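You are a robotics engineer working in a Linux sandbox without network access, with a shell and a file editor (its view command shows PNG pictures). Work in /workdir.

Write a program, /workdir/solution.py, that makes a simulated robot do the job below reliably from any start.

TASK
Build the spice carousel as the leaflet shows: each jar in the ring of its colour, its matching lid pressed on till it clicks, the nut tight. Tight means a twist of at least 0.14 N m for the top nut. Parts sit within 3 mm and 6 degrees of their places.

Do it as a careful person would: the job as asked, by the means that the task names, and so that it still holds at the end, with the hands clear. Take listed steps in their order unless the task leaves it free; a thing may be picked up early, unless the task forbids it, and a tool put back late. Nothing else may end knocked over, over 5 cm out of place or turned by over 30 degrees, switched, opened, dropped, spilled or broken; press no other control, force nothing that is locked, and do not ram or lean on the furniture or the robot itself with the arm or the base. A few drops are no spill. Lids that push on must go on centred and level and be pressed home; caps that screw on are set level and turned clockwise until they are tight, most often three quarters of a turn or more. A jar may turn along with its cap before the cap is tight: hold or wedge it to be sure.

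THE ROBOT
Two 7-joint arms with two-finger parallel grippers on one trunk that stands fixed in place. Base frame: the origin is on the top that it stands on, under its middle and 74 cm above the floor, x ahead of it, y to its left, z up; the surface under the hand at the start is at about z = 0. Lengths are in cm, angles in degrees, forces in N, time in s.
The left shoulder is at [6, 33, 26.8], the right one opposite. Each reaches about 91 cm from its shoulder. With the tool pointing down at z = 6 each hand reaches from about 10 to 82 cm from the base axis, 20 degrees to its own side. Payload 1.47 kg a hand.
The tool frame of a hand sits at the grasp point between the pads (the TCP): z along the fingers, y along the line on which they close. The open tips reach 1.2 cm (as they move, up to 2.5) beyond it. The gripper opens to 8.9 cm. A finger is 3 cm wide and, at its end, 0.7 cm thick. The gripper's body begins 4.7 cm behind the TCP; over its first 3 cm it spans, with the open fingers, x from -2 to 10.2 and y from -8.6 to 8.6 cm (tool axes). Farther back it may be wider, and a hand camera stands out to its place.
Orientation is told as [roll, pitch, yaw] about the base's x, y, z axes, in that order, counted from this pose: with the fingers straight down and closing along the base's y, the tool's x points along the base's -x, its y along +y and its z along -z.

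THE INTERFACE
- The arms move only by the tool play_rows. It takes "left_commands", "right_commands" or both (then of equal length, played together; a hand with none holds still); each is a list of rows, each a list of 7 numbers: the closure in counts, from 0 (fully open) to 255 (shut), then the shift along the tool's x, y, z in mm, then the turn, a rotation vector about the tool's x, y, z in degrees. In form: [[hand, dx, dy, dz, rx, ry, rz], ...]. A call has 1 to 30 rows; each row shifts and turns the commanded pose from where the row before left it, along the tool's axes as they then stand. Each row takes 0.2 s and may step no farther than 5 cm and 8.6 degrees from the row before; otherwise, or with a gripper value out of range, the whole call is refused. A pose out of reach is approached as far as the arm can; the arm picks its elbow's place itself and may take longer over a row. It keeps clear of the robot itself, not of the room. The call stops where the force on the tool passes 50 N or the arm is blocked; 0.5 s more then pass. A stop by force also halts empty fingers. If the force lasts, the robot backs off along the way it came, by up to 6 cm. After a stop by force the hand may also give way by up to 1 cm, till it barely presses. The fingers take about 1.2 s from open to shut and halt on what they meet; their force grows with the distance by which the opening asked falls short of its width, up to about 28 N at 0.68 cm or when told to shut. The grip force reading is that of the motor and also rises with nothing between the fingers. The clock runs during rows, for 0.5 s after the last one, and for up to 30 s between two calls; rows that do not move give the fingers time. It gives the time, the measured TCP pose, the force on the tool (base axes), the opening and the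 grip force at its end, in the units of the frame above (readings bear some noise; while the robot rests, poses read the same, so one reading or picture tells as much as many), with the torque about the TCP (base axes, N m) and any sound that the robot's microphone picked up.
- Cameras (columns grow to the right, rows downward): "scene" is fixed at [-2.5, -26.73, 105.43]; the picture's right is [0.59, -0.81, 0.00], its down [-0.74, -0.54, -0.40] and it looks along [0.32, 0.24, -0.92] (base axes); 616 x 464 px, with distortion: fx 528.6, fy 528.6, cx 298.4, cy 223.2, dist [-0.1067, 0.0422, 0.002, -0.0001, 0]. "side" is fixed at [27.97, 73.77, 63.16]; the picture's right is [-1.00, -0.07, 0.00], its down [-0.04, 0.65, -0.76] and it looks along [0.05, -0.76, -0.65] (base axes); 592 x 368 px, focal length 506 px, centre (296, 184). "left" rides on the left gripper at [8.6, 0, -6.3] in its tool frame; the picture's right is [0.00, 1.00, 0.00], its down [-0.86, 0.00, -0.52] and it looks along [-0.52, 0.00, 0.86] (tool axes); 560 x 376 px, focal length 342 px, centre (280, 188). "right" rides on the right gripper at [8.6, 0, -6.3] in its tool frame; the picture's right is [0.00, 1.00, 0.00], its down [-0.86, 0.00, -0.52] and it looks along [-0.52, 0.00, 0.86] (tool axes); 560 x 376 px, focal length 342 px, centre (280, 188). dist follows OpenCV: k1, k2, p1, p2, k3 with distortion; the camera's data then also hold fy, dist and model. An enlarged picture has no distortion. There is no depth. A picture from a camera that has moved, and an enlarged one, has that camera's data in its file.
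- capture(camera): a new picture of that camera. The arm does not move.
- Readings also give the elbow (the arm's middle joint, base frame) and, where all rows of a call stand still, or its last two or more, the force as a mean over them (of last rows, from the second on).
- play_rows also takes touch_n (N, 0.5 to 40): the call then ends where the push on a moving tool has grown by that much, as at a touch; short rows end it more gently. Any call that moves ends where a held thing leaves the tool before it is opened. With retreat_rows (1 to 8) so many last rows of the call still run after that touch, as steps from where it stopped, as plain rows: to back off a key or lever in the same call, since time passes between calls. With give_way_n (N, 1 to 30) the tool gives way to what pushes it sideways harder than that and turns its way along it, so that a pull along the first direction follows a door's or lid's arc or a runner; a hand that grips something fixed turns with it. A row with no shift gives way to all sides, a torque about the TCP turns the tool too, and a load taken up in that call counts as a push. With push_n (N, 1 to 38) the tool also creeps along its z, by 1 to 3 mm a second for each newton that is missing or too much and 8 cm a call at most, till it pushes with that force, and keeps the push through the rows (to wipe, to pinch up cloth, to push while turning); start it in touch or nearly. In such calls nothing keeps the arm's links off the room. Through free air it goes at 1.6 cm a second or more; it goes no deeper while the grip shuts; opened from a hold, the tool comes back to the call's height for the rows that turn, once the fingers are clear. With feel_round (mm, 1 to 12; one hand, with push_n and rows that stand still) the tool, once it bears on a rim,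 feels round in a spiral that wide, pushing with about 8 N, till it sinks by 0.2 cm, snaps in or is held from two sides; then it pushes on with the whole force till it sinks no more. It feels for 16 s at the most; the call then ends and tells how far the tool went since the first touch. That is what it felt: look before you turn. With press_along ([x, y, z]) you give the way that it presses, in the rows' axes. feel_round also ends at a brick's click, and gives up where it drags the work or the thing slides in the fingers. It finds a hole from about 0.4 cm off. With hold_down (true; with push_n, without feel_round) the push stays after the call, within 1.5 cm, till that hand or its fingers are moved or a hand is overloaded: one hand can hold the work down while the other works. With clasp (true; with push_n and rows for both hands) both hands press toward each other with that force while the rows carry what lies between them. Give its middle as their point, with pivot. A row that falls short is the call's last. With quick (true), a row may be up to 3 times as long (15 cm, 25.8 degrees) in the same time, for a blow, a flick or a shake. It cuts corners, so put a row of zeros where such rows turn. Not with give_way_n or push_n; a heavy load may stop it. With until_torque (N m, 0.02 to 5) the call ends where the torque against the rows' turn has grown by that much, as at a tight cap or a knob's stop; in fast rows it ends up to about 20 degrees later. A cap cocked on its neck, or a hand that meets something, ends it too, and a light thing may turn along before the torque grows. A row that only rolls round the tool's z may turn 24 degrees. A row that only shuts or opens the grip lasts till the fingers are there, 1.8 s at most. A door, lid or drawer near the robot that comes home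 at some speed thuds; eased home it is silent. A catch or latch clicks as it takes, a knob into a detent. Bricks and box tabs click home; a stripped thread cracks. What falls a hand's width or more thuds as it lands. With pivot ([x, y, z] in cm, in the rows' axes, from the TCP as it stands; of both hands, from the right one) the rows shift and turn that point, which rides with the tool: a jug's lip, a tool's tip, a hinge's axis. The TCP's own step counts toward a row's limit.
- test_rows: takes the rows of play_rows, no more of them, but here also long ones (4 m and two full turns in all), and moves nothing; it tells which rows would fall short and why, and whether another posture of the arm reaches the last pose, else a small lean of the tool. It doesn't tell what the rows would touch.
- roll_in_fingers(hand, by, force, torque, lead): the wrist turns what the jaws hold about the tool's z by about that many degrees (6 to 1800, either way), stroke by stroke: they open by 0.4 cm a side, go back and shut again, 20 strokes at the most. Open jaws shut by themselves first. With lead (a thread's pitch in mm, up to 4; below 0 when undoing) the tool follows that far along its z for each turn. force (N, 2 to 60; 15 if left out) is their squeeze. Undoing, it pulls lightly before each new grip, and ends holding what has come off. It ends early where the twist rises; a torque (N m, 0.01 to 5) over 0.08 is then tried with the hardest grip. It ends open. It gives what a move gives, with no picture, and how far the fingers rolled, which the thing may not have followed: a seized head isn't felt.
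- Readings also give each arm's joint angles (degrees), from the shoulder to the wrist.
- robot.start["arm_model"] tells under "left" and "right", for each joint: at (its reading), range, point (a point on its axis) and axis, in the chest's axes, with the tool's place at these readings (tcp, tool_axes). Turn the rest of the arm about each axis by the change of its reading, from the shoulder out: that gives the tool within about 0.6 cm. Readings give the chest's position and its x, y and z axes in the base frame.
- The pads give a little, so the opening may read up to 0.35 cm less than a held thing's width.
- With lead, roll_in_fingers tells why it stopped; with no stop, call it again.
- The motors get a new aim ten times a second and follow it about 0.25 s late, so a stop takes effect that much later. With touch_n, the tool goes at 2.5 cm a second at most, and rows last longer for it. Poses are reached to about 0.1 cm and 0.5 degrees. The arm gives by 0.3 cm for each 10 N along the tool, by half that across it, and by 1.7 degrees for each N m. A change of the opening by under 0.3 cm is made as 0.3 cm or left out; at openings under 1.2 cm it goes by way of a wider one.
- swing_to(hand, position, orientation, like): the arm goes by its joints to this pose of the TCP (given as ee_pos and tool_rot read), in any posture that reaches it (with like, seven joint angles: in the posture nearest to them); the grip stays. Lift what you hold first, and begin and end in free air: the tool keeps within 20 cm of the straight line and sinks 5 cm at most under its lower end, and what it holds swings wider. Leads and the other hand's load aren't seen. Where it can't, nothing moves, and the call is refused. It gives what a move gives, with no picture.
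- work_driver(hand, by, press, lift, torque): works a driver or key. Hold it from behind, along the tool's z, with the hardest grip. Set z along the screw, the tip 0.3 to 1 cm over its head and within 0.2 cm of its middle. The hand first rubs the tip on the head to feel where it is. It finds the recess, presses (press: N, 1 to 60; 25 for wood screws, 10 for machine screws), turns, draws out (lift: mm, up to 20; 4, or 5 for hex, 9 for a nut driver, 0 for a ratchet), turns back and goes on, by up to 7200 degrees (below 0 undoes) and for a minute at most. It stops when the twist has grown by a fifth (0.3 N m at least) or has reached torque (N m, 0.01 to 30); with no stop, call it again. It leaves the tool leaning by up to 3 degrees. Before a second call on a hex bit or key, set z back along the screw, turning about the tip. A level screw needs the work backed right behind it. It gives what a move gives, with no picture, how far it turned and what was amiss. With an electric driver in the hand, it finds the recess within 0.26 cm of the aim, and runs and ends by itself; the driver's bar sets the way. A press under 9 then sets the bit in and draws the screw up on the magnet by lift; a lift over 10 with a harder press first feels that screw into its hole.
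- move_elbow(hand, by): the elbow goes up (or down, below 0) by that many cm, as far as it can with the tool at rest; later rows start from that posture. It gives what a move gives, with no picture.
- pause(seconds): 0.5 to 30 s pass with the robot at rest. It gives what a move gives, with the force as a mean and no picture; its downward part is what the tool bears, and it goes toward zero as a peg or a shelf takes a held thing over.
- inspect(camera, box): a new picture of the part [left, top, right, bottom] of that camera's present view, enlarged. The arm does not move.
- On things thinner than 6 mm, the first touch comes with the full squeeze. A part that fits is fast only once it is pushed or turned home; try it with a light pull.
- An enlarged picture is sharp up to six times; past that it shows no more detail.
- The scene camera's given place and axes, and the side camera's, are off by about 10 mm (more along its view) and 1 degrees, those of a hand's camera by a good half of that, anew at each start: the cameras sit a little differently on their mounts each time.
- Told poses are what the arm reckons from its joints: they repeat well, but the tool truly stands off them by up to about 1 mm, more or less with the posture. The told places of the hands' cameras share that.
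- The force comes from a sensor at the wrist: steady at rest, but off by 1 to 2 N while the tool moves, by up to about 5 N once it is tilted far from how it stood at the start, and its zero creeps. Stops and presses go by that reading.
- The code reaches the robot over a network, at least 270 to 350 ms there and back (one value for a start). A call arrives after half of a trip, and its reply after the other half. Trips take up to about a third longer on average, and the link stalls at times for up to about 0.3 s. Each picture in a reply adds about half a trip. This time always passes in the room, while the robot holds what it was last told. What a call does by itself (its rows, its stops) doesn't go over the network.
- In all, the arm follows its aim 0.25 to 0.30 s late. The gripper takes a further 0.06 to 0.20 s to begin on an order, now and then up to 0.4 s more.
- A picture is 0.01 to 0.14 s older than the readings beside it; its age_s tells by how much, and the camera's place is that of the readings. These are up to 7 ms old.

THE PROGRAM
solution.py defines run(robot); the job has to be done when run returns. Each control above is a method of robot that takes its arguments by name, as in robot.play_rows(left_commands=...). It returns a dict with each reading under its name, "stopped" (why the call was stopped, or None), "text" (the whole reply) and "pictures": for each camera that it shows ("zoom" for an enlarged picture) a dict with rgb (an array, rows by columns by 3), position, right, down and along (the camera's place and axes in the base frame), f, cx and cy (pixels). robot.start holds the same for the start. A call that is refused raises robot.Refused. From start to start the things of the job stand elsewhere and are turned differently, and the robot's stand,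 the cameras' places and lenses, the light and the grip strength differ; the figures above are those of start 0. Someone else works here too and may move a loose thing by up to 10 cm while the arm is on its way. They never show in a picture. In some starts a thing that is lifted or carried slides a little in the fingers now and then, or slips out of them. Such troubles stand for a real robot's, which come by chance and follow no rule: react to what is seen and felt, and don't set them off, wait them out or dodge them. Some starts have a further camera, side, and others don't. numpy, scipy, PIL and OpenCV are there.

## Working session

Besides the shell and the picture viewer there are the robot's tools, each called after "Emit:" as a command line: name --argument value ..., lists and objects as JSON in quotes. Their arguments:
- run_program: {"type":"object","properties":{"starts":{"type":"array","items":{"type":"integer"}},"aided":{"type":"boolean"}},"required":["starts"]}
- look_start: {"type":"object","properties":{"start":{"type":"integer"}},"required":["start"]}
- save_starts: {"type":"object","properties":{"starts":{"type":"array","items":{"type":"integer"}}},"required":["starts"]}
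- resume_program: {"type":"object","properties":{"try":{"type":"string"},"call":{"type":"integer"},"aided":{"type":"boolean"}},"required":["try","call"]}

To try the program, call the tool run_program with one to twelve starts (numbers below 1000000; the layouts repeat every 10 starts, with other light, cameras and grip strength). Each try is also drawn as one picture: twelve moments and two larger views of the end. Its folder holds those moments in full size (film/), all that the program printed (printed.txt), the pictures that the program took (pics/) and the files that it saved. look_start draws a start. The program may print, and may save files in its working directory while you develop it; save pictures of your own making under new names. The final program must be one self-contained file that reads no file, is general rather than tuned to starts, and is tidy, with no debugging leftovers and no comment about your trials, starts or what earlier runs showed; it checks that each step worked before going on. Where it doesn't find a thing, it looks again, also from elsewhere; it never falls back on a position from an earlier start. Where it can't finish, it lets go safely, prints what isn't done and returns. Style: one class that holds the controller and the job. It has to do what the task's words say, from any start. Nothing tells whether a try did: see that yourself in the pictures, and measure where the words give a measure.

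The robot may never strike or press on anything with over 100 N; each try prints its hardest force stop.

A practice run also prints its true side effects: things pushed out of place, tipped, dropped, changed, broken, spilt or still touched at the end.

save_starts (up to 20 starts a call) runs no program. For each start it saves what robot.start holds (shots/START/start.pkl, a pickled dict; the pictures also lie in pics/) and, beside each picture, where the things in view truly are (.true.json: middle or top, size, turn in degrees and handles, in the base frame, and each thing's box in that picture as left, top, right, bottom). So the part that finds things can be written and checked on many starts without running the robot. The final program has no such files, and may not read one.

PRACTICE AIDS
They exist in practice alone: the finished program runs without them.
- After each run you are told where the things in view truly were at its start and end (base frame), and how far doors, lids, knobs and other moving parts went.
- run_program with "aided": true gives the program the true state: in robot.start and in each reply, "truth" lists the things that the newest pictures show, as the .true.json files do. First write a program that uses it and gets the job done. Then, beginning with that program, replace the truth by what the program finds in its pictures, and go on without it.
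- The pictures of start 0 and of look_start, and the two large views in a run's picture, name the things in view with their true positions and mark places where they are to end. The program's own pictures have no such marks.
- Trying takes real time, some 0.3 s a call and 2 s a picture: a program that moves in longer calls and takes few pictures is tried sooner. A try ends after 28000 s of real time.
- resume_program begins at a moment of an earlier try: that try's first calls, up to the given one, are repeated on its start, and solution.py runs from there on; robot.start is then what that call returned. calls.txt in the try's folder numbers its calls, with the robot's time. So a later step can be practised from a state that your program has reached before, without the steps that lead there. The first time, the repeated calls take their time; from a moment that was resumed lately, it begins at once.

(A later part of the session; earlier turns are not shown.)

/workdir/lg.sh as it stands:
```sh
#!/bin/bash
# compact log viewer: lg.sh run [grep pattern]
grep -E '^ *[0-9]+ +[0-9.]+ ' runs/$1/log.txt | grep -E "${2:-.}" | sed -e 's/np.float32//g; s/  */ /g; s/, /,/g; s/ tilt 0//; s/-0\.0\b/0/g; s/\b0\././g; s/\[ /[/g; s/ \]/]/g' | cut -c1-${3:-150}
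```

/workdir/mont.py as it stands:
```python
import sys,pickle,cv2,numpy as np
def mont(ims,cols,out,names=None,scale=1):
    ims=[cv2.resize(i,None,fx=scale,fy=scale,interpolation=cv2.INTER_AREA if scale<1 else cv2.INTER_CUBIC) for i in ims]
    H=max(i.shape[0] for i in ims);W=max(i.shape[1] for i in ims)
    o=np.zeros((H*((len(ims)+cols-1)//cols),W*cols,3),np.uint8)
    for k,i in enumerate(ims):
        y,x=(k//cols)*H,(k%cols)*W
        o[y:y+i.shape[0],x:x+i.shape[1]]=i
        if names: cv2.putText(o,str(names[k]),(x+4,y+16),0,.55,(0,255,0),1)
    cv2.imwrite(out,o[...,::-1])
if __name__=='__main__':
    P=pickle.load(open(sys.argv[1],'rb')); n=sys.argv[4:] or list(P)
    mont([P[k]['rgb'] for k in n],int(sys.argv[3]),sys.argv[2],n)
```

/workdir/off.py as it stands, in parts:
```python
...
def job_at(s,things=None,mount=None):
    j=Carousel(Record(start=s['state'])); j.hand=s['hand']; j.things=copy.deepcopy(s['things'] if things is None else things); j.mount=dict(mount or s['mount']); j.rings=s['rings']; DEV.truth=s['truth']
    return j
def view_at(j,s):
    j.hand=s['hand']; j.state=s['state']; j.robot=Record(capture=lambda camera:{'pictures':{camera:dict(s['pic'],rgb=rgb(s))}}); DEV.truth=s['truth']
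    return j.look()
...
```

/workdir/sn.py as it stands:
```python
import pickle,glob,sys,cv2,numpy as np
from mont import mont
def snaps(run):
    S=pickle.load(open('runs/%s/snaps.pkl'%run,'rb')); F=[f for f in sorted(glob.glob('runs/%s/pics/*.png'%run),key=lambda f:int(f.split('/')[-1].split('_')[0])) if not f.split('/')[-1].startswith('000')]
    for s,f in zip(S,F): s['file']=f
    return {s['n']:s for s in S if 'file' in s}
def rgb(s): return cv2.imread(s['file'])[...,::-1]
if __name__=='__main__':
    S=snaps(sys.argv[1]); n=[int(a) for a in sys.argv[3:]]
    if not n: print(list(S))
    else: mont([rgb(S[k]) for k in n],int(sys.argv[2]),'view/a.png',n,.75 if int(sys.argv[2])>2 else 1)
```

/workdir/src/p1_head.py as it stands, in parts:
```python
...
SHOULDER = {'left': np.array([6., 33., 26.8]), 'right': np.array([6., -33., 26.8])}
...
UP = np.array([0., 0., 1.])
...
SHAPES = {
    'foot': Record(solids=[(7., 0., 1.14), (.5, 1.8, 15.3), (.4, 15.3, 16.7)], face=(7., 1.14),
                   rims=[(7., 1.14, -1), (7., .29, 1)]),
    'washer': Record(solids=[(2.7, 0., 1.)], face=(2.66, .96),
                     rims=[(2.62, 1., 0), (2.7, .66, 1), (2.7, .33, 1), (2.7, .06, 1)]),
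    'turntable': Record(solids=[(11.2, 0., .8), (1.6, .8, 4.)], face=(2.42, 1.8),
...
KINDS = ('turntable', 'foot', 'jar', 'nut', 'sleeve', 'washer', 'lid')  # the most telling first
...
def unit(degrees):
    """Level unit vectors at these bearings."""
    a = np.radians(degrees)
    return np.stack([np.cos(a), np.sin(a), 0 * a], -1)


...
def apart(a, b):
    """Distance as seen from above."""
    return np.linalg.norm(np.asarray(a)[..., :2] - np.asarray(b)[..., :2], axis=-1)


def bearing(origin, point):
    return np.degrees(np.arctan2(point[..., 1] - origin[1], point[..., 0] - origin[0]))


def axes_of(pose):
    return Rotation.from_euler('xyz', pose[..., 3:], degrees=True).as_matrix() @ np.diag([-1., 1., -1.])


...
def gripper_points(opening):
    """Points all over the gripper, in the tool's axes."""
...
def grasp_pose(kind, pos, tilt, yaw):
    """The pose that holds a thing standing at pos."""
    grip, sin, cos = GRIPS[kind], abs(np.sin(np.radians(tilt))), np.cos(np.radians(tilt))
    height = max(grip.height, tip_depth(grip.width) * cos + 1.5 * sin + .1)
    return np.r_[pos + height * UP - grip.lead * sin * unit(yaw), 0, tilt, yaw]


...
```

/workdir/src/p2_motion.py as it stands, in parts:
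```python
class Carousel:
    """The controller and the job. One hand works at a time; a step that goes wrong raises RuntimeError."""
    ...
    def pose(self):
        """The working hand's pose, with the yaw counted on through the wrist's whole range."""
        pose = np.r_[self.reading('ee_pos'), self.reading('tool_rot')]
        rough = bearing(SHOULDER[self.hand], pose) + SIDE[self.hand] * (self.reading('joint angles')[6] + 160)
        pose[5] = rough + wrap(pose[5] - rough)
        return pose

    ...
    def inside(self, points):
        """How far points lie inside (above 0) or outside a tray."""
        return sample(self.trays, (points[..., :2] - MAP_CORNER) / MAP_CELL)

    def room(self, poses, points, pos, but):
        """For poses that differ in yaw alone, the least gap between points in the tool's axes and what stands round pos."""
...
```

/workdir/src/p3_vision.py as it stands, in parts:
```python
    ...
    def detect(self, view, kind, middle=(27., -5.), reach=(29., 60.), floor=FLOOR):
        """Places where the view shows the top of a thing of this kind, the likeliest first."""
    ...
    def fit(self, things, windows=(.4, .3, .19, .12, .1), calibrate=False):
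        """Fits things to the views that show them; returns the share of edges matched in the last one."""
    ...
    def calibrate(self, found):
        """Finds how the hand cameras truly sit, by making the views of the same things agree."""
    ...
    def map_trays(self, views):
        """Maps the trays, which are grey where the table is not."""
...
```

View /workdir/view/a.png

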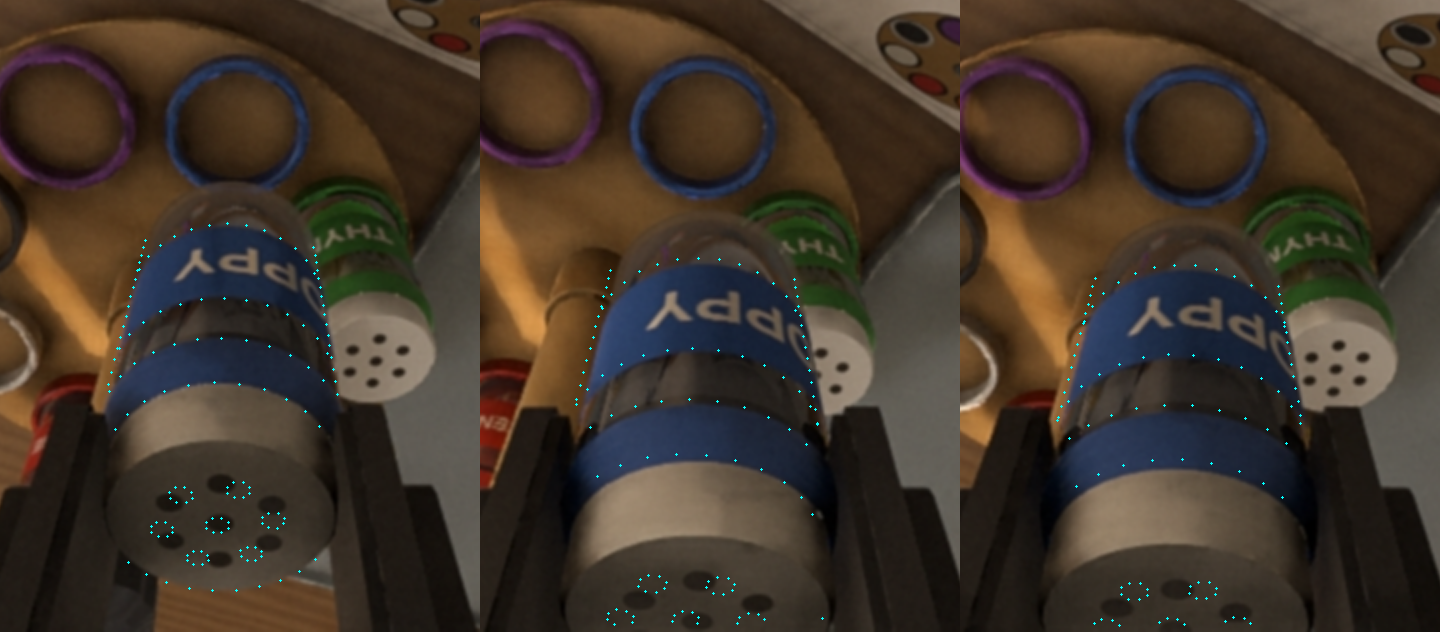

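```bash
cd /workdir; cat > t13.py <<'E'
from off import *
import re
def heldviews(kind,runs):
    for run in runs:
        S=snaps(run)
        for n,s in S.items():
            for t in s['things'].values():
                if t.kind==kind and t.state=='held' and t.name in s['truth']:
                    j=job_at(s); yield run,n,s,view_at(j,s),t.name
if __name__=='__main__':
    HV=list(heldviews('jar',['017_start%d'%s for s in (20,22,24,26,27)])); print(len(HV))
    old=Carousel.pieces
    def noholes(self,thing,holes): return old(self,thing,holes and thing.state!='held')
    for label,pieces,rims,win in (('holes',old,None,None),('none',noholes,None,None),('none small',noholes,None,(.19,.12,.1)),('top',noholes,[(1.86, 7.97, 0), (1.91, 6.93, 1), (2.15, 6.14, 1), (2.15, 5., 1), (2.15, 2.26, 1)],None)):
        Carousel.pieces=pieces; E=[]; t0=time.time()
        if rims: SHAPES['jar'].rims=rims
        for run,n,s,v,name in HV:
            j=job_at(s); t=j.things[name]; t.views=[v]; t.frame=axes_of(v.pose); T=s['truth'][name]; u=unit(v.pose[5])
            if abs(t.pos[2]+4.025-T['centre'][2])>.5 or T['tilt']>1: continue
            m=j.fit([t],*([win] if win else [])); d=t.pos+4.025*t.rot[:,2]-T['centre']
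            E.append((m,d@u,d@np.cross(UP,u),d[2],np.degrees(t.rot[:,2]@u),np.degrees(t.rot[:,2]@np.cross(UP,u))))
        E=np.array(E); print(label,len(E),E.mean(0),E.std(0),np.sort(E[:,0])[:5],'%.3f s'%((time.time()-t0)/len(E)))
    S=snaps('017_start21'); L=list(S.values()); j=job_at(L[0]); j.mount={'left':np.zeros(7),'right':np.zeros(7)}
    views=[view_at(j,s) for s in L[:14]]; j.calibrate([f for v in views for k in KINDS for f in j.detect(v,k)]); j.map_trays(views); j.leaflet=48
    t=j.things['washer']; print(t.pos,j.inside(t.pos))
    g=gripper_points(6.4); sw=np.vstack([g-b*UP for b in (0,2,5,9)]); ar=np.arange(20,296,15)
    for tilt in (-34,-17,0):
        P=np.array([grasp_pose('washer',t.pos,tilt,bearing(SHOULDER['right'],t.pos)-a) for a in ar])
        print(tilt,j.room(P,sw,t.pos,('washer',)).round(1),apart(P[:,:3]-25*axes_of(P)[:,:,2],SHOULDER['right']).round(0))
    cv2.imwrite('view/a.png',(128+j.trays.T[::-1,::-1]*25).clip(0,255).astype(np.uint8))
E
python3 t13.py
```

```text
109
holes 99 [ 0.94 -0.02  0.04  0.12 -0.39  0.01] [0.05 0.13 0.11 0.24 0.55 0.24] [0.7  0.75 0.79 0.82 0.83] 0.014 s
none 99 [ 0.94 -0.05  0.04  0.14 -0.13  0.01] [0.05 0.09 0.11 0.21 0.58 0.27] [0.74 0.78 0.78 0.79 0.8 ] 0.012 s
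none small 99 [ 0.94 -0.05  0.04  0.14 -0.11  0.01] [0.05 0.09 0.11 0.21 0.59 0.27] [0.75 0.78 0.78 0.8  0.81] 0.008 s
top 99 [ 0.87 -0.08  0.04  0.18 -0.14  0.  ] [0.06 0.13 0.11 0.29 0.87 0.28] [0.67 0.71 0.72 0.73 0.74] 0.013 s
[  7.79 -44.86  -0.24] 0.7940104
-34 [-4.6 -4.2 -3.5 -1.8 -1.2 -1.2 -1.2 -1.2 -1.2 -1.2 -1.2 -1.2 -1.2 -1.2 -1.2 -1.2 -1.2 -1.2 -1.4] [ 5.  8. 11. 14. 17. 20. 22. 24. 25. 26. 26. 26. 26. 25. 24. 22. 20. 18. 15.]
-17 [-2.4 -2.9 -2.9 -1.8 -1.1 -1.  -1.  -1.  -1.  -1.  -1.  -1.  -1.  -1.  -1.  -1.  -1.  -1.  -1.4] [ 6.  7.  9. 11. 13. 15. 16. 17. 18. 19. 19. 20. 19. 19. 18. 17. 15. 14. 12.]
0 [-2.3 -0.7 -0.7 -0.7 -0.8 -0.7 -0.7 -0.7 -0.7 -0.7 -0.7 -0.7 -0.7 -0.7 -0.7 -0.7 -0.8 -0.7 -0.7] [12. 12. 12. 12. 12. 12. 12. 12. 12. 12. 12. 12. 12. 12. 12. 12. 12. 12. 12.]
```

View /workdir/view/a.png

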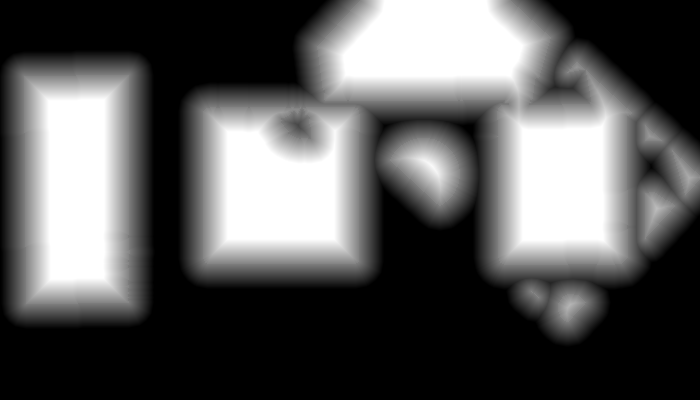

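```bash
cd /workdir; grep -h feel_round runs/017_start2[2-9]/moves.txt | sed -e 's/.*\] \[/[/' | sed -e 's/.*since the first touch: //' | cut -c1-260 | sed -e 's/^\[[-0-9., ]*\]//' | sed -e 's/(left hand)//; s/(right hand)//' | sort | uniq -c | sort -rn | head; grep -h 'heard' runs/017_start2*/moves.txt | grep -o "heard[^']*" | sort | uniq -c; for s in 20 22 23 24 25 26 27 28 29; do echo $s $(./lg.sh 017_start$s ' carousel foot' | awk '{print $6}') '|' $(./lg.sh 017_start$s ' carousel turntable' | awk '{print $6}' | sort -n | head -4) '| jar' $(./lg.sh 017_start$s '^ *[0-9]+ +[0-9.]+ +jar' | awk '{print $7}' | sort -n | head -3) '| sight' $(./lg.sh 017_start$s ' sight ' | sed -e 's/.*sight //; s/ jar//; s/ lid/lid/' | awk '{print $3,$1}' | sort -n | head -4); done; grep -h roll_in runs/017_start2[03]/moves.txt | cut -c1-330
```

```text
     27 ']
      8 
      2 ', 'stopped in row 3 : the force on the tool passed its limit at 50 N (the readings are from after the stop); the commanded pose is now the measured one']
      2 ', 'stopped in row 3 : it sank and bears again, or is held from two sides; the commanded pose is now the measured one']
      1 ', 'heard: snap', 'stopped in row 3 : it sank and bears again, or is held from two sides; the commanded pose is now the measured one']
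     64 heard: snap
20 .99 .97 .75 | .64 .66 .68 .70 | jar .87 .91 .92 | sight .68 washer .78 nut .79 nut .86 washer
22 .94 .95 .68 | .58 .60 .62 .62 | jar .87 .89 .90 | sight .09 red .61 nut .61 washer .64 nut
23 .75 .73 .40 | .61 .63 .64 .66 | jar .90 .93 .93 | sight .09 white .74 nut .75 washer .75 washer
24 .75 .97 .73 | .66 .67 .67 .68 | jar .88 .89 .91 | sight .00 nut .69 nut .71 nut .74 nut
25 .83 .99 .37 | .70 .71 .72 .72 | jar .88 .89 .90 | sight .13 green .78 nut .82 washer .86 nut
26 .67 .91 .73 | .64 .65 .65 .65 | jar .91 .92 .93 | sight .07 white .63 washer .67 nut .72 washer
27 .93 .95 .16 | .57 .59 .60 .61 | jar .80 .82 .88 | sight .12 green .74 nut .74 washer .75 nut
28 .81 .93 .68 | .42 .47 .67 .68 | jar .92 .92 .93 | sight .05 nut .72 nut .79 nut .80 washer
29 .07 .09 .13 | | jar | sight .61 washer .71 washer .78 washer .81 turntable
 117  297.7 roll_in_fingers right 0 {'hand': 'right', 'by': 720, 'force': 20, 'torque': 0.2, 'lead': 1.25} [39.54, -11.83, 20.2] [0.8, 1.6, 171.5] F [0.8, 0.6, -0.3] T [-0.08, 0.12, 0.01] op 5.26 0.1 J [-10, -17, 40, 135, 11, 58, 32] ['fingers rolled: 720.0', 'strokes: 6']
 118  353.4 roll_in_fingers right 0 {'hand': 'right', 'by': 720, 'force': 20, 'torque': 0.2, 'lead': 1.25} [39.47, -11.86, 19.92] [1.2, 1.4, 170.4] F [0.6, 0.1, 0.5] T [-0.01, 0.09, 0.0] op 5.26 0.0 J [0, -15, 32, 135, 7, 57, 37] ['fingers rolled: 720.0', 'strokes: 6']
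 119  416.0 roll_in_fingers right 0 {'hand': 'right', 'by': 720, 'force': 20, 'torque': 0.2, 'lead': 1.25} [39.5, -11.88, 19.61] [1.2, 1.2, 177.6] F [1.1, 0.5, 0.3] T [-0.06, 0.16, 0.01] op 5.26 0.1 J [0, -14, 32, 135, 7, 57, 29] ['fingers rolled: 692.0', 'strokes: 7', 'stopped: the twist at the wrist rose to the torque asked fo
 144  378.1 roll_in_fingers right 0 {'hand': 'right', 'by': 720, 'force': 20, 'torque': 0.2, 'lead': 1.25} [38.32, -1.56, 20.05] [0.6, 1.1, -171.3] F [-0.8, -0.6, -0.1] T [0.12, -0.12, 0.0] op 5.24 0.1 J [37, -2, 8, 124, -1, 57, 36] ['fingers rolled: 720.0', 'strokes: 6']
 145  433.2 roll_in_fingers right 0 {'hand': 'right', 'by': 720, 'force': 20, 'torque': 0.2, 'lead': 1.25} [38.31, -1.54, 19.86] [0.7, 1.0, -171.8] F [-0.8, -0.4, 0.1] T [0.09, -0.1, -0.01] op 5.24 0.1 J [27, -2, 18, 124, -1, 57, 37] ['fingers rolled: 720.0', 'strokes: 6']
 146  495.9 roll_in_fingers right 0 {'hand': 'right', 'by': 720, 'force': 20, 'torque': 0.2, 'lead': 1.25} [38.37, -1.53, 19.55] [1.0, 0.5, -165.3] F [-0.7, -0.3, -0.4] T [0.06, -0.08, -0.01] op 5.24 0.0 J [24, -2, 21, 124, -1, 57, 30] ['fingers rolled: 675.0', 'strokes: 7', 'stopped: the twist at the wrist rose to the torque as
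```

```bash
cd /workdir; ls; wc -l src/*.py; cat src/p1_head.py
```

```text
build.py
cov.py
ctl.py
ed.py
geo.py
k0.npy
lg.sh
m1.py
m2.py
mont.py
off.py
pics
pr.sh
runs
shots
sn.py
solution.py
src
src_v1
st.py
start0
t1.py
t10.py
t11.py
t12.py
t13.py
t2.py
t3.py
t4.py
t5.py
t6.py
t7.py
t8.py
t9.py
view
   49 src/collect.py
   59 src/dev.py
  197 src/p1_head.py
  189 src/p2_motion.py
  331 src/p3_vision.py
  353 src/p4_job.py
  133 src/vis.py
 1311 total
"""Builds the spice carousel in the leaflet's order: washer, turntable, sleeve, nut, jars, lids.

Lengths are in cm and angles in degrees. A pose is [x, y, z, roll, tilt, yaw] of a TCP in the base frame;
a thing's pos is the middle of its underside. Everything is found with the two hand cameras.
"""
from itertools import product
from types import SimpleNamespace as Record

import cv2
import numpy as np
from scipy.ndimage import maximum_filter
from scipy.optimize import linear_sum_assignment
from scipy.spatial.transform import Rotation

# The robot.
SIDE = {'left': 1, 'right': -1}
OTHER = {'left': 'right', 'right': 'left'}
SHOULDER = {'left': np.array([6., 33., 26.8]), 'right': np.array([6., -33., 26.8])}
LENS, GAZE = np.array([8.6, 0., -6.3]), np.array([-.516, 0., .857])
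WIDEST = 8.88
STANDS = [(6., y, r, 0., top) for y in (-33., 33.) for r, top in ((6.4, 1.2), (4.8, 22.))] + [(0., 0., 6.2, 0., 100.)]
UP = np.array([0., 0., 1.])
CRUISE = 22.5
PARK = {'left': np.array([20., 55., 30., 0., 0., 60.]), 'right': np.array([30., -55., 30., 0., 0., -120.])}
# Looks over the table: place looked at, distance, yaw and tilt.
SURVEY = {
    'left': [((32, 28), 46, 15, 20), ((27, 7), 46, 70, 20), ((14, 8), 46, 120, 10), ((16, 18), 44, 170, 10),
             ((31, 24), 46, 215, 20), ((37, 14), 34, 160, 0), ((38, 28), 46, 110, 20)],
    'right': [((36, -15), 44, -5, 20), ((28, -32), 46, -90, 20), ((18, -14), 46, -130, 10), ((21, -36), 42, -180, 10),
              ((32, -30), 44, -260, 15), ((38, -38), 33, -170, 0), ((37, -12), 34, -90, 5)],
}

# The parts. solids: (radius, bottom, top). rims: circles that show as edges, (radius, height, side), where
# side 1 is the half that faces the camera, -1 the other half and 0 both. face: the circle that is searched for.
SHAPES = {
    'foot': Record(solids=[(7., 0., 1.14), (.5, 1.8, 15.3), (.4, 15.3, 16.7)], face=(7., 1.14),
                   rims=[(7., 1.14, -1), (7., .29, 1)]),
    'washer': Record(solids=[(2.7, 0., 1.)], face=(2.66, .96),
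                     rims=[(2.62, 1., 0), (2.7, .66, 1), (2.7, .33, 1), (2.7, .06, 1)]),
    'turntable': Record(solids=[(11.2, 0., .8), (1.6, .8, 4.)], face=(2.42, 1.8),
                        rims=[(11.16, .72, -1), (1.57, 3.87, 0), (.54, 3.92, 0)]),
    'ring': Record(solids=[], rims=[(2.61, 1.8, -1), (2.56, .8, 1), (2.24, 1.8, 1), (2.3, .8, -1)]),
    'sleeve': Record(solids=[(1.3, 0., 8.45)], face=(1.28, 8.35), rims=[(1.28, 8.3, 0), (.54, 8.3, 0), (1.3, 0., 1)]),
    'nut': Record(solids=[(1.2, 0., 1.8), (1.72, 1.8, 3.3)], face=(1.72, 2.9),
                  rims=[(1.74, 3.05, 0), (1.72, 1.85, 1), (1.2, 0., 1)]),
    'jar': Record(solids=[(2.15, 0., 6.1), (2.05, 6.1, 6.9), (1.86, 6.9, 8.05)], face=(1.84, 8.),
                  rims=[(1.86, 7.94, -1), (1.91, 6.93, 1), (2.15, 6.14, 1), (2.15, 5., 1), (2.15, 2.26, 1)]),
    'hole': Record(solids=[], rims=[(.18, 8.05, 0)]),
    'lid': Record(solids=[(2.25, 0., 1.6)], face=(2.23, 1.55), rims=[(2.22, 1.49, -1), (2.19, 0., 1)]),
}
# How they are held: width between the pads, opening round it, height of the TCP over the underside, depth down the
# fingers at which the thing's axis crosses them, tilts of the tool and top speed (cm a row). The long rod has to
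# pass beside the gripper, so the washer and the turntable are held aslant.
GRIPS = {
    'washer': Record(width=5.35, opening=6.4, height=2.77, lead=.9, tilts=(-34, -17, 0), step=3.),
    'turntable': Record(width=3.15, opening=4.6, height=4.05, lead=1.84, tilts=(-33,), step=1.6),
    'sleeve': Record(width=2.55, opening=4., height=8.2, lead=1.17, tilts=(0, -20, -33), step=3.),
    'nut': Record(width=3.52, opening=5., height=4., lead=1.2, tilts=(0, -20, -33), step=3.),
    'jar': Record(width=4.23, opening=5.4, height=7.8, lead=1.2, tilts=(0, -20, -33), step=3.),
    'lid': Record(width=4.48, opening=5.8, height=2.6, lead=.9, tilts=(0, -20, -33), step=3.),
}
# Where they go, as heights of the underside: for a last look, where it meets its guide, where it comes to rest, and home.
SEATS = {
    'foot': Record(home=0.),
    'washer': Record(peek=18., entry=16.7, rest=1.8, home=1.8),
    'turntable': Record(peek=18., entry=16.7, rest=2.8, home=2.8),
    'sleeve': Record(peek=18., entry=16.7, rest=6.8, home=6.8),
    'nut': Record(peek=18., entry=16.7, rest=16.15, home=15.36),
    'jar': Record(peek=6.6, entry=4.6, rest=3.6, home=3.6),
    'lid': Record(peek=15.4, entry=11.65, rest=10.8, home=10.6),
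}
RING_PITCH, HOLE_PITCH = 8.3, .87
KINDS = ('turntable', 'foot', 'jar', 'nut', 'sleeve', 'washer', 'lid')  # the most telling first
# Hue, saturation and lightness (Lab) of the eight colours.
COLOURS = {'red': (37, 1., 45), 'orange': (56, .9, 55), 'yellow': (86, .75, 68), 'green': (134, .7, 45),
           'blue': (281, .55, 35), 'purple': (324, .7, 35), 'black': (70, .15, 28), 'white': (80, .15, 65)}
GRID = .1
TRAY_FLOOR, TRAY_RIM = .4, 1.2
FLOOR = .25  # Things stand on the table or on a tray.
MAP_CORNER, MAP_CELL = np.array([-10., -70.]), .2


def wrap(angle, period=360.):
    return (angle + period / 2) % period - period / 2


def unit(degrees):
    """Level unit vectors at these bearings."""
    a = np.radians(degrees)
    return np.stack([np.cos(a), np.sin(a), 0 * a], -1)


def turn(vector):
    return Rotation.from_rotvec(vector, degrees=True).as_matrix()


def ramp(value, zero, one):
    return np.clip((value - zero) / (one - zero), 0, 1)


def apart(a, b):
    """Distance as seen from above."""
    return np.linalg.norm(np.asarray(a)[..., :2] - np.asarray(b)[..., :2], axis=-1)


def bearing(origin, point):
    return np.degrees(np.arctan2(point[..., 1] - origin[1], point[..., 0] - origin[0]))


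def axes_of(pose):
    return Rotation.from_euler('xyz', pose[..., 3:], degrees=True).as_matrix() @ np.diag([-1., 1., -1.])


def tip_depth(opening):
    """How far the fingertips reach beyond the TCP."""
    return np.sqrt(5.5 ** 2 - (opening / 2 - .9) ** 2) - 2.99


def gripper_points(opening):
    """Points all over the gripper, in the tool's axes."""
    half, tip = opening / 2, tip_depth(opening)
    boxes = [((-1.5, half, tip - 4), (1.5, half + .7, tip)), ((-.8, half, tip - 4.4), (.8, half + 1.4, tip - .5)),
             ((-1.3, half, tip - 6), (1.3, half + 3, tip - 4.4)), ((-1.3, half, -7.5), (1.3, half + 4.7, -4.2)),
             ((-2, 0, -9), (2, 5.3, -4.7)), ((-3.4, 0, -15), (3.4, 5.3, -9)), ((-5.3, 0, -12), (-2.5, 2.5, -8.3)),
             ((7.6, 0, -9.4), (11.2, 1.6, -5.7)), ((3.5, 0, -12), (8, 1.2, -8.5))]
    points = [p for low, high in boxes for p in product(*(np.linspace(a, b, int((b - a) / 1.6) + 2) for a, b in zip(low, high)))]
    return np.vstack([points, np.multiply(points, [1, -1, 1])])


def backed(pose, height):
    """A pose drawn back along the fingers till the TCP is at a height."""
    along = axes_of(pose)[:, 2]
    return pose + np.r_[along * (height - pose[2]) / along[2], 0, 0, 0]


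def grasp_pose(kind, pos, tilt, yaw):
    """The pose that holds a thing standing at pos."""
    grip, sin, cos = GRIPS[kind], abs(np.sin(np.radians(tilt))), np.cos(np.radians(tilt))
    height = max(grip.height, tip_depth(grip.width) * cos + 1.5 * sin + .1)
    return np.r_[pos + height * UP - grip.lead * sin * unit(yaw), 0, tilt, yaw]


def viewpoint(target, distance, yaw, tilt):
    """The pose whose camera looks at a place on the table."""
    pose = np.array([*target[:2], 0., 0., tilt, yaw])
    return pose - np.r_[axes_of(pose) @ (LENS + distance * GAZE), 0, 0, 0]


def project(view, points):
    q = (points - view.eye) @ view.axes
    return view.centre + view.f * q[..., :2] / np.maximum(q[..., 2:], .5)


def cast(view, pixel, height):
    """Where the ray through a pixel meets a level plane."""
    ray = view.axes @ np.r_[(pixel - view.centre) / view.f, 1.]
    return view.eye + ray * (height - view.eye[2]) / min(ray[2], -.01)


def sample(image, pixels):
    flat = pixels.reshape(-1, 2).astype(np.float32)
    values = cv2.remap(image, np.resize(flat, (len(flat) // 1000 + 1, 1000, 2)), None, cv2.INTER_LINEAR)
    return values.reshape((-1,) + image.shape[2:])[:len(flat)].reshape(pixels.shape[:-1] + image.shape[2:])


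def hidden(points, eye, cylinders):
    """Which points the upright cylinders (x, y, radius, bottom, top) hide from the eye."""
    c = np.reshape(cylinders, (1, -1, 5))
    ray = (eye - points)[:, None]
    rise = np.where(abs(ray[..., 2]) < 1e-6, 1e-6, ray[..., 2])
    first, last = np.sort([(c[..., 3] + .1 - points[:, 2:]) / rise, (c[..., 4] - .1 - points[:, 2:]) / rise], 0).clip(0, 1)
    off = c[..., :2] - points[:, None, :2]
    t = ((off * ray[..., :2]).sum(-1) / ((ray[..., :2] ** 2).sum(-1) + 1e-9)).clip(first, last)
    return ((last > first) & (apart(t[..., None] * ray, off) < c[..., 2] - .1)).any(1)


def hull(pos, rot, solid, margin):
    """Points that enclose a solid (radius, bottom, top) of a thing."""
    radius, bottom, top = solid
    circle = (radius + margin) * unit(np.arange(0, 360, 10))
    return pos + np.vstack([circle + (bottom - margin) * UP, circle + (top + margin) * UP]) @ rot.T


def saturation(lab):
    return np.hypot(lab[..., 1], lab[..., 2]) / (lab[..., 0] + 10)


def colour_gap(lab, colour):
    """How unlike a named colour Lab values are; below 1 is a match."""
    hue, depth, lightness = COLOURS[colour]
    if depth < .3:
        beyond = (lab[..., 0] - lightness) * (1 if colour == 'black' else -1)
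        return np.hypot(np.maximum(saturation(lab) - depth, 0) / .3, np.maximum(beyond, 0) / 30)
    off = wrap(np.degrees(np.arctan2(lab[..., 2], lab[..., 1])) - hue)
    return np.hypot(off / 22, np.maximum(depth - saturation(lab), 0) / (.65 * depth))
```

```bash
cd /workdir; cat src/p2_motion.py
```

```text
class Carousel:
    """The controller and the job. One hand works at a time; a step that goes wrong raises RuntimeError."""

    def __init__(self, robot):
        self.robot, self.state = robot, robot.start
        self.hand, self.held = 'right', None
        self.closure = dict.fromkeys(SIDE, 0)
        self.mount = {hand: np.zeros(7) for hand in SIDE}
        self.things, self.last_seen, self.rings = {}, {}, {}
        self.snags = []
        self.trays, self.leaflet = None, None

    # ------------------------------------------------------------------ moving

    def reading(self, name):
        return np.array(self.state[f'{self.hand}_{name}'], float)

    def pose(self):
        """The working hand's pose, with the yaw counted on through the wrist's whole range."""
        pose = np.r_[self.reading('ee_pos'), self.reading('tool_rot')]
        rough = bearing(SHOULDER[self.hand], pose) + SIDE[self.hand] * (self.reading('joint angles')[6] + 160)
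        pose[5] = rough + wrap(pose[5] - rough)
        return pose

    def call(self, control, **arguments):
        """Runs a control, and keeps track of the held thing."""
        try:
            self.state = getattr(self.robot, control)(**arguments)
        except self.robot.Refused as refusal:
            raise RuntimeError(f'{control} was refused: {refusal}') from refusal
        thing = self.held
        if thing:
            pose = self.pose()
            thing.frame = axes_of(pose)
            thing.pos, thing.rot = pose[:3] + thing.frame @ thing.offset, thing.frame @ thing.attitude
            if 'left the tool' in self.state['text'] or self.reading('opening') < GRIPS[thing.kind].width - 1.:
                self.held = None
                self.lose(thing)
                raise RuntimeError(f'the {thing.name} slipped out of the fingers')
        return self.state

    def play(self, steps, **options):
        rows = [[self.closure[self.hand], *map(float, step)] for step in steps]
        return self.call('play_rows', **{self.hand + '_commands': rows}, **options)

    def set_fingers(self, opening):
        self.closure[self.hand] = round(255 * (1 - opening / WIDEST))
        self.play(np.zeros((1, 6)))

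    def steps(self, poses, step):
        """Rows through poses. They bend round the robot's stands, and a hanging jar round the rod."""
        keep_out = [(SHOULDER[self.hand], 24.), (np.zeros(3), 20.)]
        if self.held and self.held.kind == 'jar':
            keep_out.append((self.base().pos, 7.))
        path, t = [self.pose()], np.linspace(0, 1, 101)
        for goal in poses:
            line, along = path[-1] + np.outer(t, goal - path[-1]), unit(bearing(path[-1], goal))
            across = np.cross(UP, along)
            for centre, radius in keep_out:
                radius, aside = min(radius, *apart(line[[0, -1]], centre)), (line[:, :3] - centre) @ across
                needed = np.sqrt((radius ** 2 - ((line[:, :3] - centre) @ along) ** 2).clip(0))
                line[:, :3] += np.outer((needed - abs(aside)).clip(0), np.copysign(1, aside[50]) * across)
            swing = bearing(SHOULDER[self.hand], line)
            line[:, 5] += swing - swing[0] - t * (swing[-1] - swing[0])
            change = np.diff(line, axis=0, prepend=line[:1])
            rows = np.cumsum(np.maximum(np.linalg.norm(change[:, :3], axis=1), np.linalg.norm(change[:, 3:], axis=1) / 1.8) / step + 1e-9)
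            marks = np.linspace(0, rows[-1], int(rows[-1]) + 2)[1:]
            path += list(np.transpose([np.interp(marks, rows, column) for column in line.T]))
        path = np.array(path)
        axes = axes_of(path)
        return np.c_[10 * np.einsum('ni,nij->nj', np.diff(path[:, :3], axis=0), axes[:-1]),
                     Rotation.from_matrix(axes[:-1].transpose(0, 2, 1) @ axes[1:]).as_rotvec(degrees=True)]

    def move(self, *poses, step=None, **options):
        """Moves through poses. With touch_n, it returns False where a touch ended the move."""
        steps = self.steps(poses, step or (GRIPS[self.held.kind].step if self.held else 4.5))
        for first in range(0, len(steps), 30):
            stopped = self.play(steps[first:first + 30], **options)['stopped']
            if stopped and options:
                return False
            if stopped or 'out of reach' in self.state['text'] and np.linalg.norm(self.pose()[:3] - poses[-1][:3]) > .5:
                raise RuntimeError(stopped or 'a pose was out of reach')
        return True

    def shift(self, by, **options):
        return self.move(self.pose() + np.r_[by, 0, 0, 0], **options)

    def route(self, goal):
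        """The way to a pose over all that stands on the table."""
        start, level = self.pose(), self.cruise(self.held.kind if self.held else None)
        return [np.r_[pose[:2], level, pose[3:]] for pose in (start, goal) if pose[2] < level - .5] + [goal]

    @staticmethod
    def cruise(kind):
        return CRUISE if kind in (None, 'jar') else max(CRUISE, GRIPS[kind].height + 19.5)

    def travel(self, goal):
        self.move(*self.route(goal))

    def can_reach(self, *poses):
        rows = [[self.closure[self.hand], *map(float, step)] for step in self.steps(self.route(poses[0]) + list(poses[1:]), 15.)]
        try:
            return 'fall short' not in self.robot.test_rows(**{self.hand + '_commands': rows})['text']
        except self.robot.Refused:
            return False

    def withdraw(self):
        """Draws the hand back along its fingers, up to the cruising height."""
        if self.pose()[2] < CRUISE - .5:
            self.move(backed(self.pose(), CRUISE))

    def park(self):
        self.travel(PARK[self.hand])
        if abs(self.reading('joint angles')[2]) > 100:
            self.call('swing_to', hand=self.hand, position=PARK[self.hand][:3].tolist(), orientation=PARK[self.hand][3:].tolist(),
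                      like=[20, -60, -25, 140, -25, 90, -100])

    def use(self, hand):
        if hand != self.hand:
            self.park()
            self.hand = hand

    # ------------------------------------------------------------------ choosing how to hold

    def inside(self, points):
        """How far points lie inside (above 0) or outside a tray."""
        return sample(self.trays, (points[..., :2] - MAP_CORNER) / MAP_CELL)

    def room(self, poses, points, pos, but):
        """For poses that differ in yaw alone, the least gap between points in the tool's axes and what stands round pos."""
        world = poses[:, None, :3] + points @ axes_of(poses).transpose(0, 2, 1)
        height, low = world[0, :, 2], np.argsort(world[0, :, 2])[:200]
        # The leaflet leans back from just behind the farthest thing.
        gap = np.minimum((self.leaflet + .55 * height - world[..., 0]).min(1),
                         np.maximum(np.sign(self.inside(pos)) * self.inside(world[:, low]) - .35, height[low] - TRAY_RIM).min(1))
        rings = [(*t.pos[:2], 10.9, t.pos[2], t.pos[2] + 1.8) for t in self.things.values()
                 if t.kind == 'turntable' and t.state != 'held' and t.name not in but]
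        spread = apart(world[0], pos)
        for x, y, radius, bottom, top in self.cylinders(but) + STANDS + rings:
            beyond = np.maximum(bottom - height, height - top)
            near = (beyond < 1.3) & (abs(spread - apart(pos, (x, y))) < radius + 1.3)
            beside = np.hypot(world[:, near, 0] - x, world[:, near, 1] - y) - radius
            gap = np.minimum(gap, np.maximum(beside, beyond[near]).min(1, initial=9.))
        return gap

    def stances(self, hand, kind, pos, tilts, but, rises=(0.,)):
        """The ways for a hand to hold a thing standing at pos, with their costs. A rise is a grip so much higher up."""
        grip, shoulder, found = GRIPS[kind], SHOULDER[hand], []
        gripper, around = gripper_points(grip.opening), np.arange(20, 296, 5)
        swept = np.vstack([gripper - back * UP for back in (0, 2, 5, 9)])
        yaws = bearing(shoulder, pos) + SIDE[hand] * around
        for tilt, rise in product(tilts, rises):
            poses = np.array([grasp_pose(kind, pos + rise * UP, tilt, yaw) for yaw in yaws])
            room = self.room(poses, swept, pos, but)
            wrist = apart(poses[:, :3] - 25 * axes_of(poses)[:, :, 2], shoulder)
            cost = 3 * ramp(room, 1.2, .1) ** 2 + 4 * ramp(room, .4, .1) + abs(tilt) / 30 + 2 * rise
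            cost += ramp(wrist, 24, 17) + 2 * ramp(wrist, 55, 72)
            cost += .5 * ramp(abs(around - 157), 100, 140) + 2 * ramp(-SIDE[hand] * pos[1], 0, 25)
            cost += abs(yaws - self.pose()[5]) / 500 if hand == self.hand else .6
            cost += ramp(apart(pos, shoulder), 17, 12) * abs(around - 180) / 30 + 9 * ramp(apart(pos, SHOULDER[OTHER[hand]]), 26, 20)
            for snag in self.snags:
                cost += 3 * (apart(snag, pos) < 2) * (abs(snag[4] - tilt) < 5) * ramp(abs(wrap(yaws - snag[5], 180)), 50, 20)
            found += [Record(cost=cost[k], hand=hand, pose=poses[k], tilt=tilt, yaw=yaws[k], rise=rise)
                      for k in np.flatnonzero((room > .1) & (wrist > 16.5) & (wrist < 72))]
        return found

    def choose(self, stances, kind):
        """The best of the stances that the arm can reach; its hand becomes the working one."""
        for _ in range(min(len(stances), 16)):
            best = min(stances, key=lambda stance: stance.cost)
            self.use(best.hand)
            hover = np.r_[best.pose[:2], self.cruise(kind), best.pose[3:]] if self.held else backed(best.pose, CRUISE)
            if self.can_reach(hover, best.pose):
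                return best
            for stance in stances:
                if (stance.hand, stance.tilt) == (best.hand, best.tilt):
                    stance.cost += .5 + 50 * (abs(stance.yaw - best.yaw) < 12)
        raise RuntimeError(f'there is no room or reach for the {kind}')

    def carry_pose(self, pos, tilt, yaw):
        """The pose that stands the held thing upright at pos."""
        axes = axes_of(np.r_[pos, 0, tilt, yaw])
        axis = axes @ self.held.attitude[:, 2]
        axes = turn(np.degrees(np.cross(axis, UP)).clip(-20, 20)) @ axes
        angles = Rotation.from_matrix(axes @ np.diag([-1., 1., -1.])).as_euler('xyz', degrees=True)
        return np.r_[pos - axes @ self.held.offset, angles[:2], yaw + wrap(angles[2] - yaw)]
```

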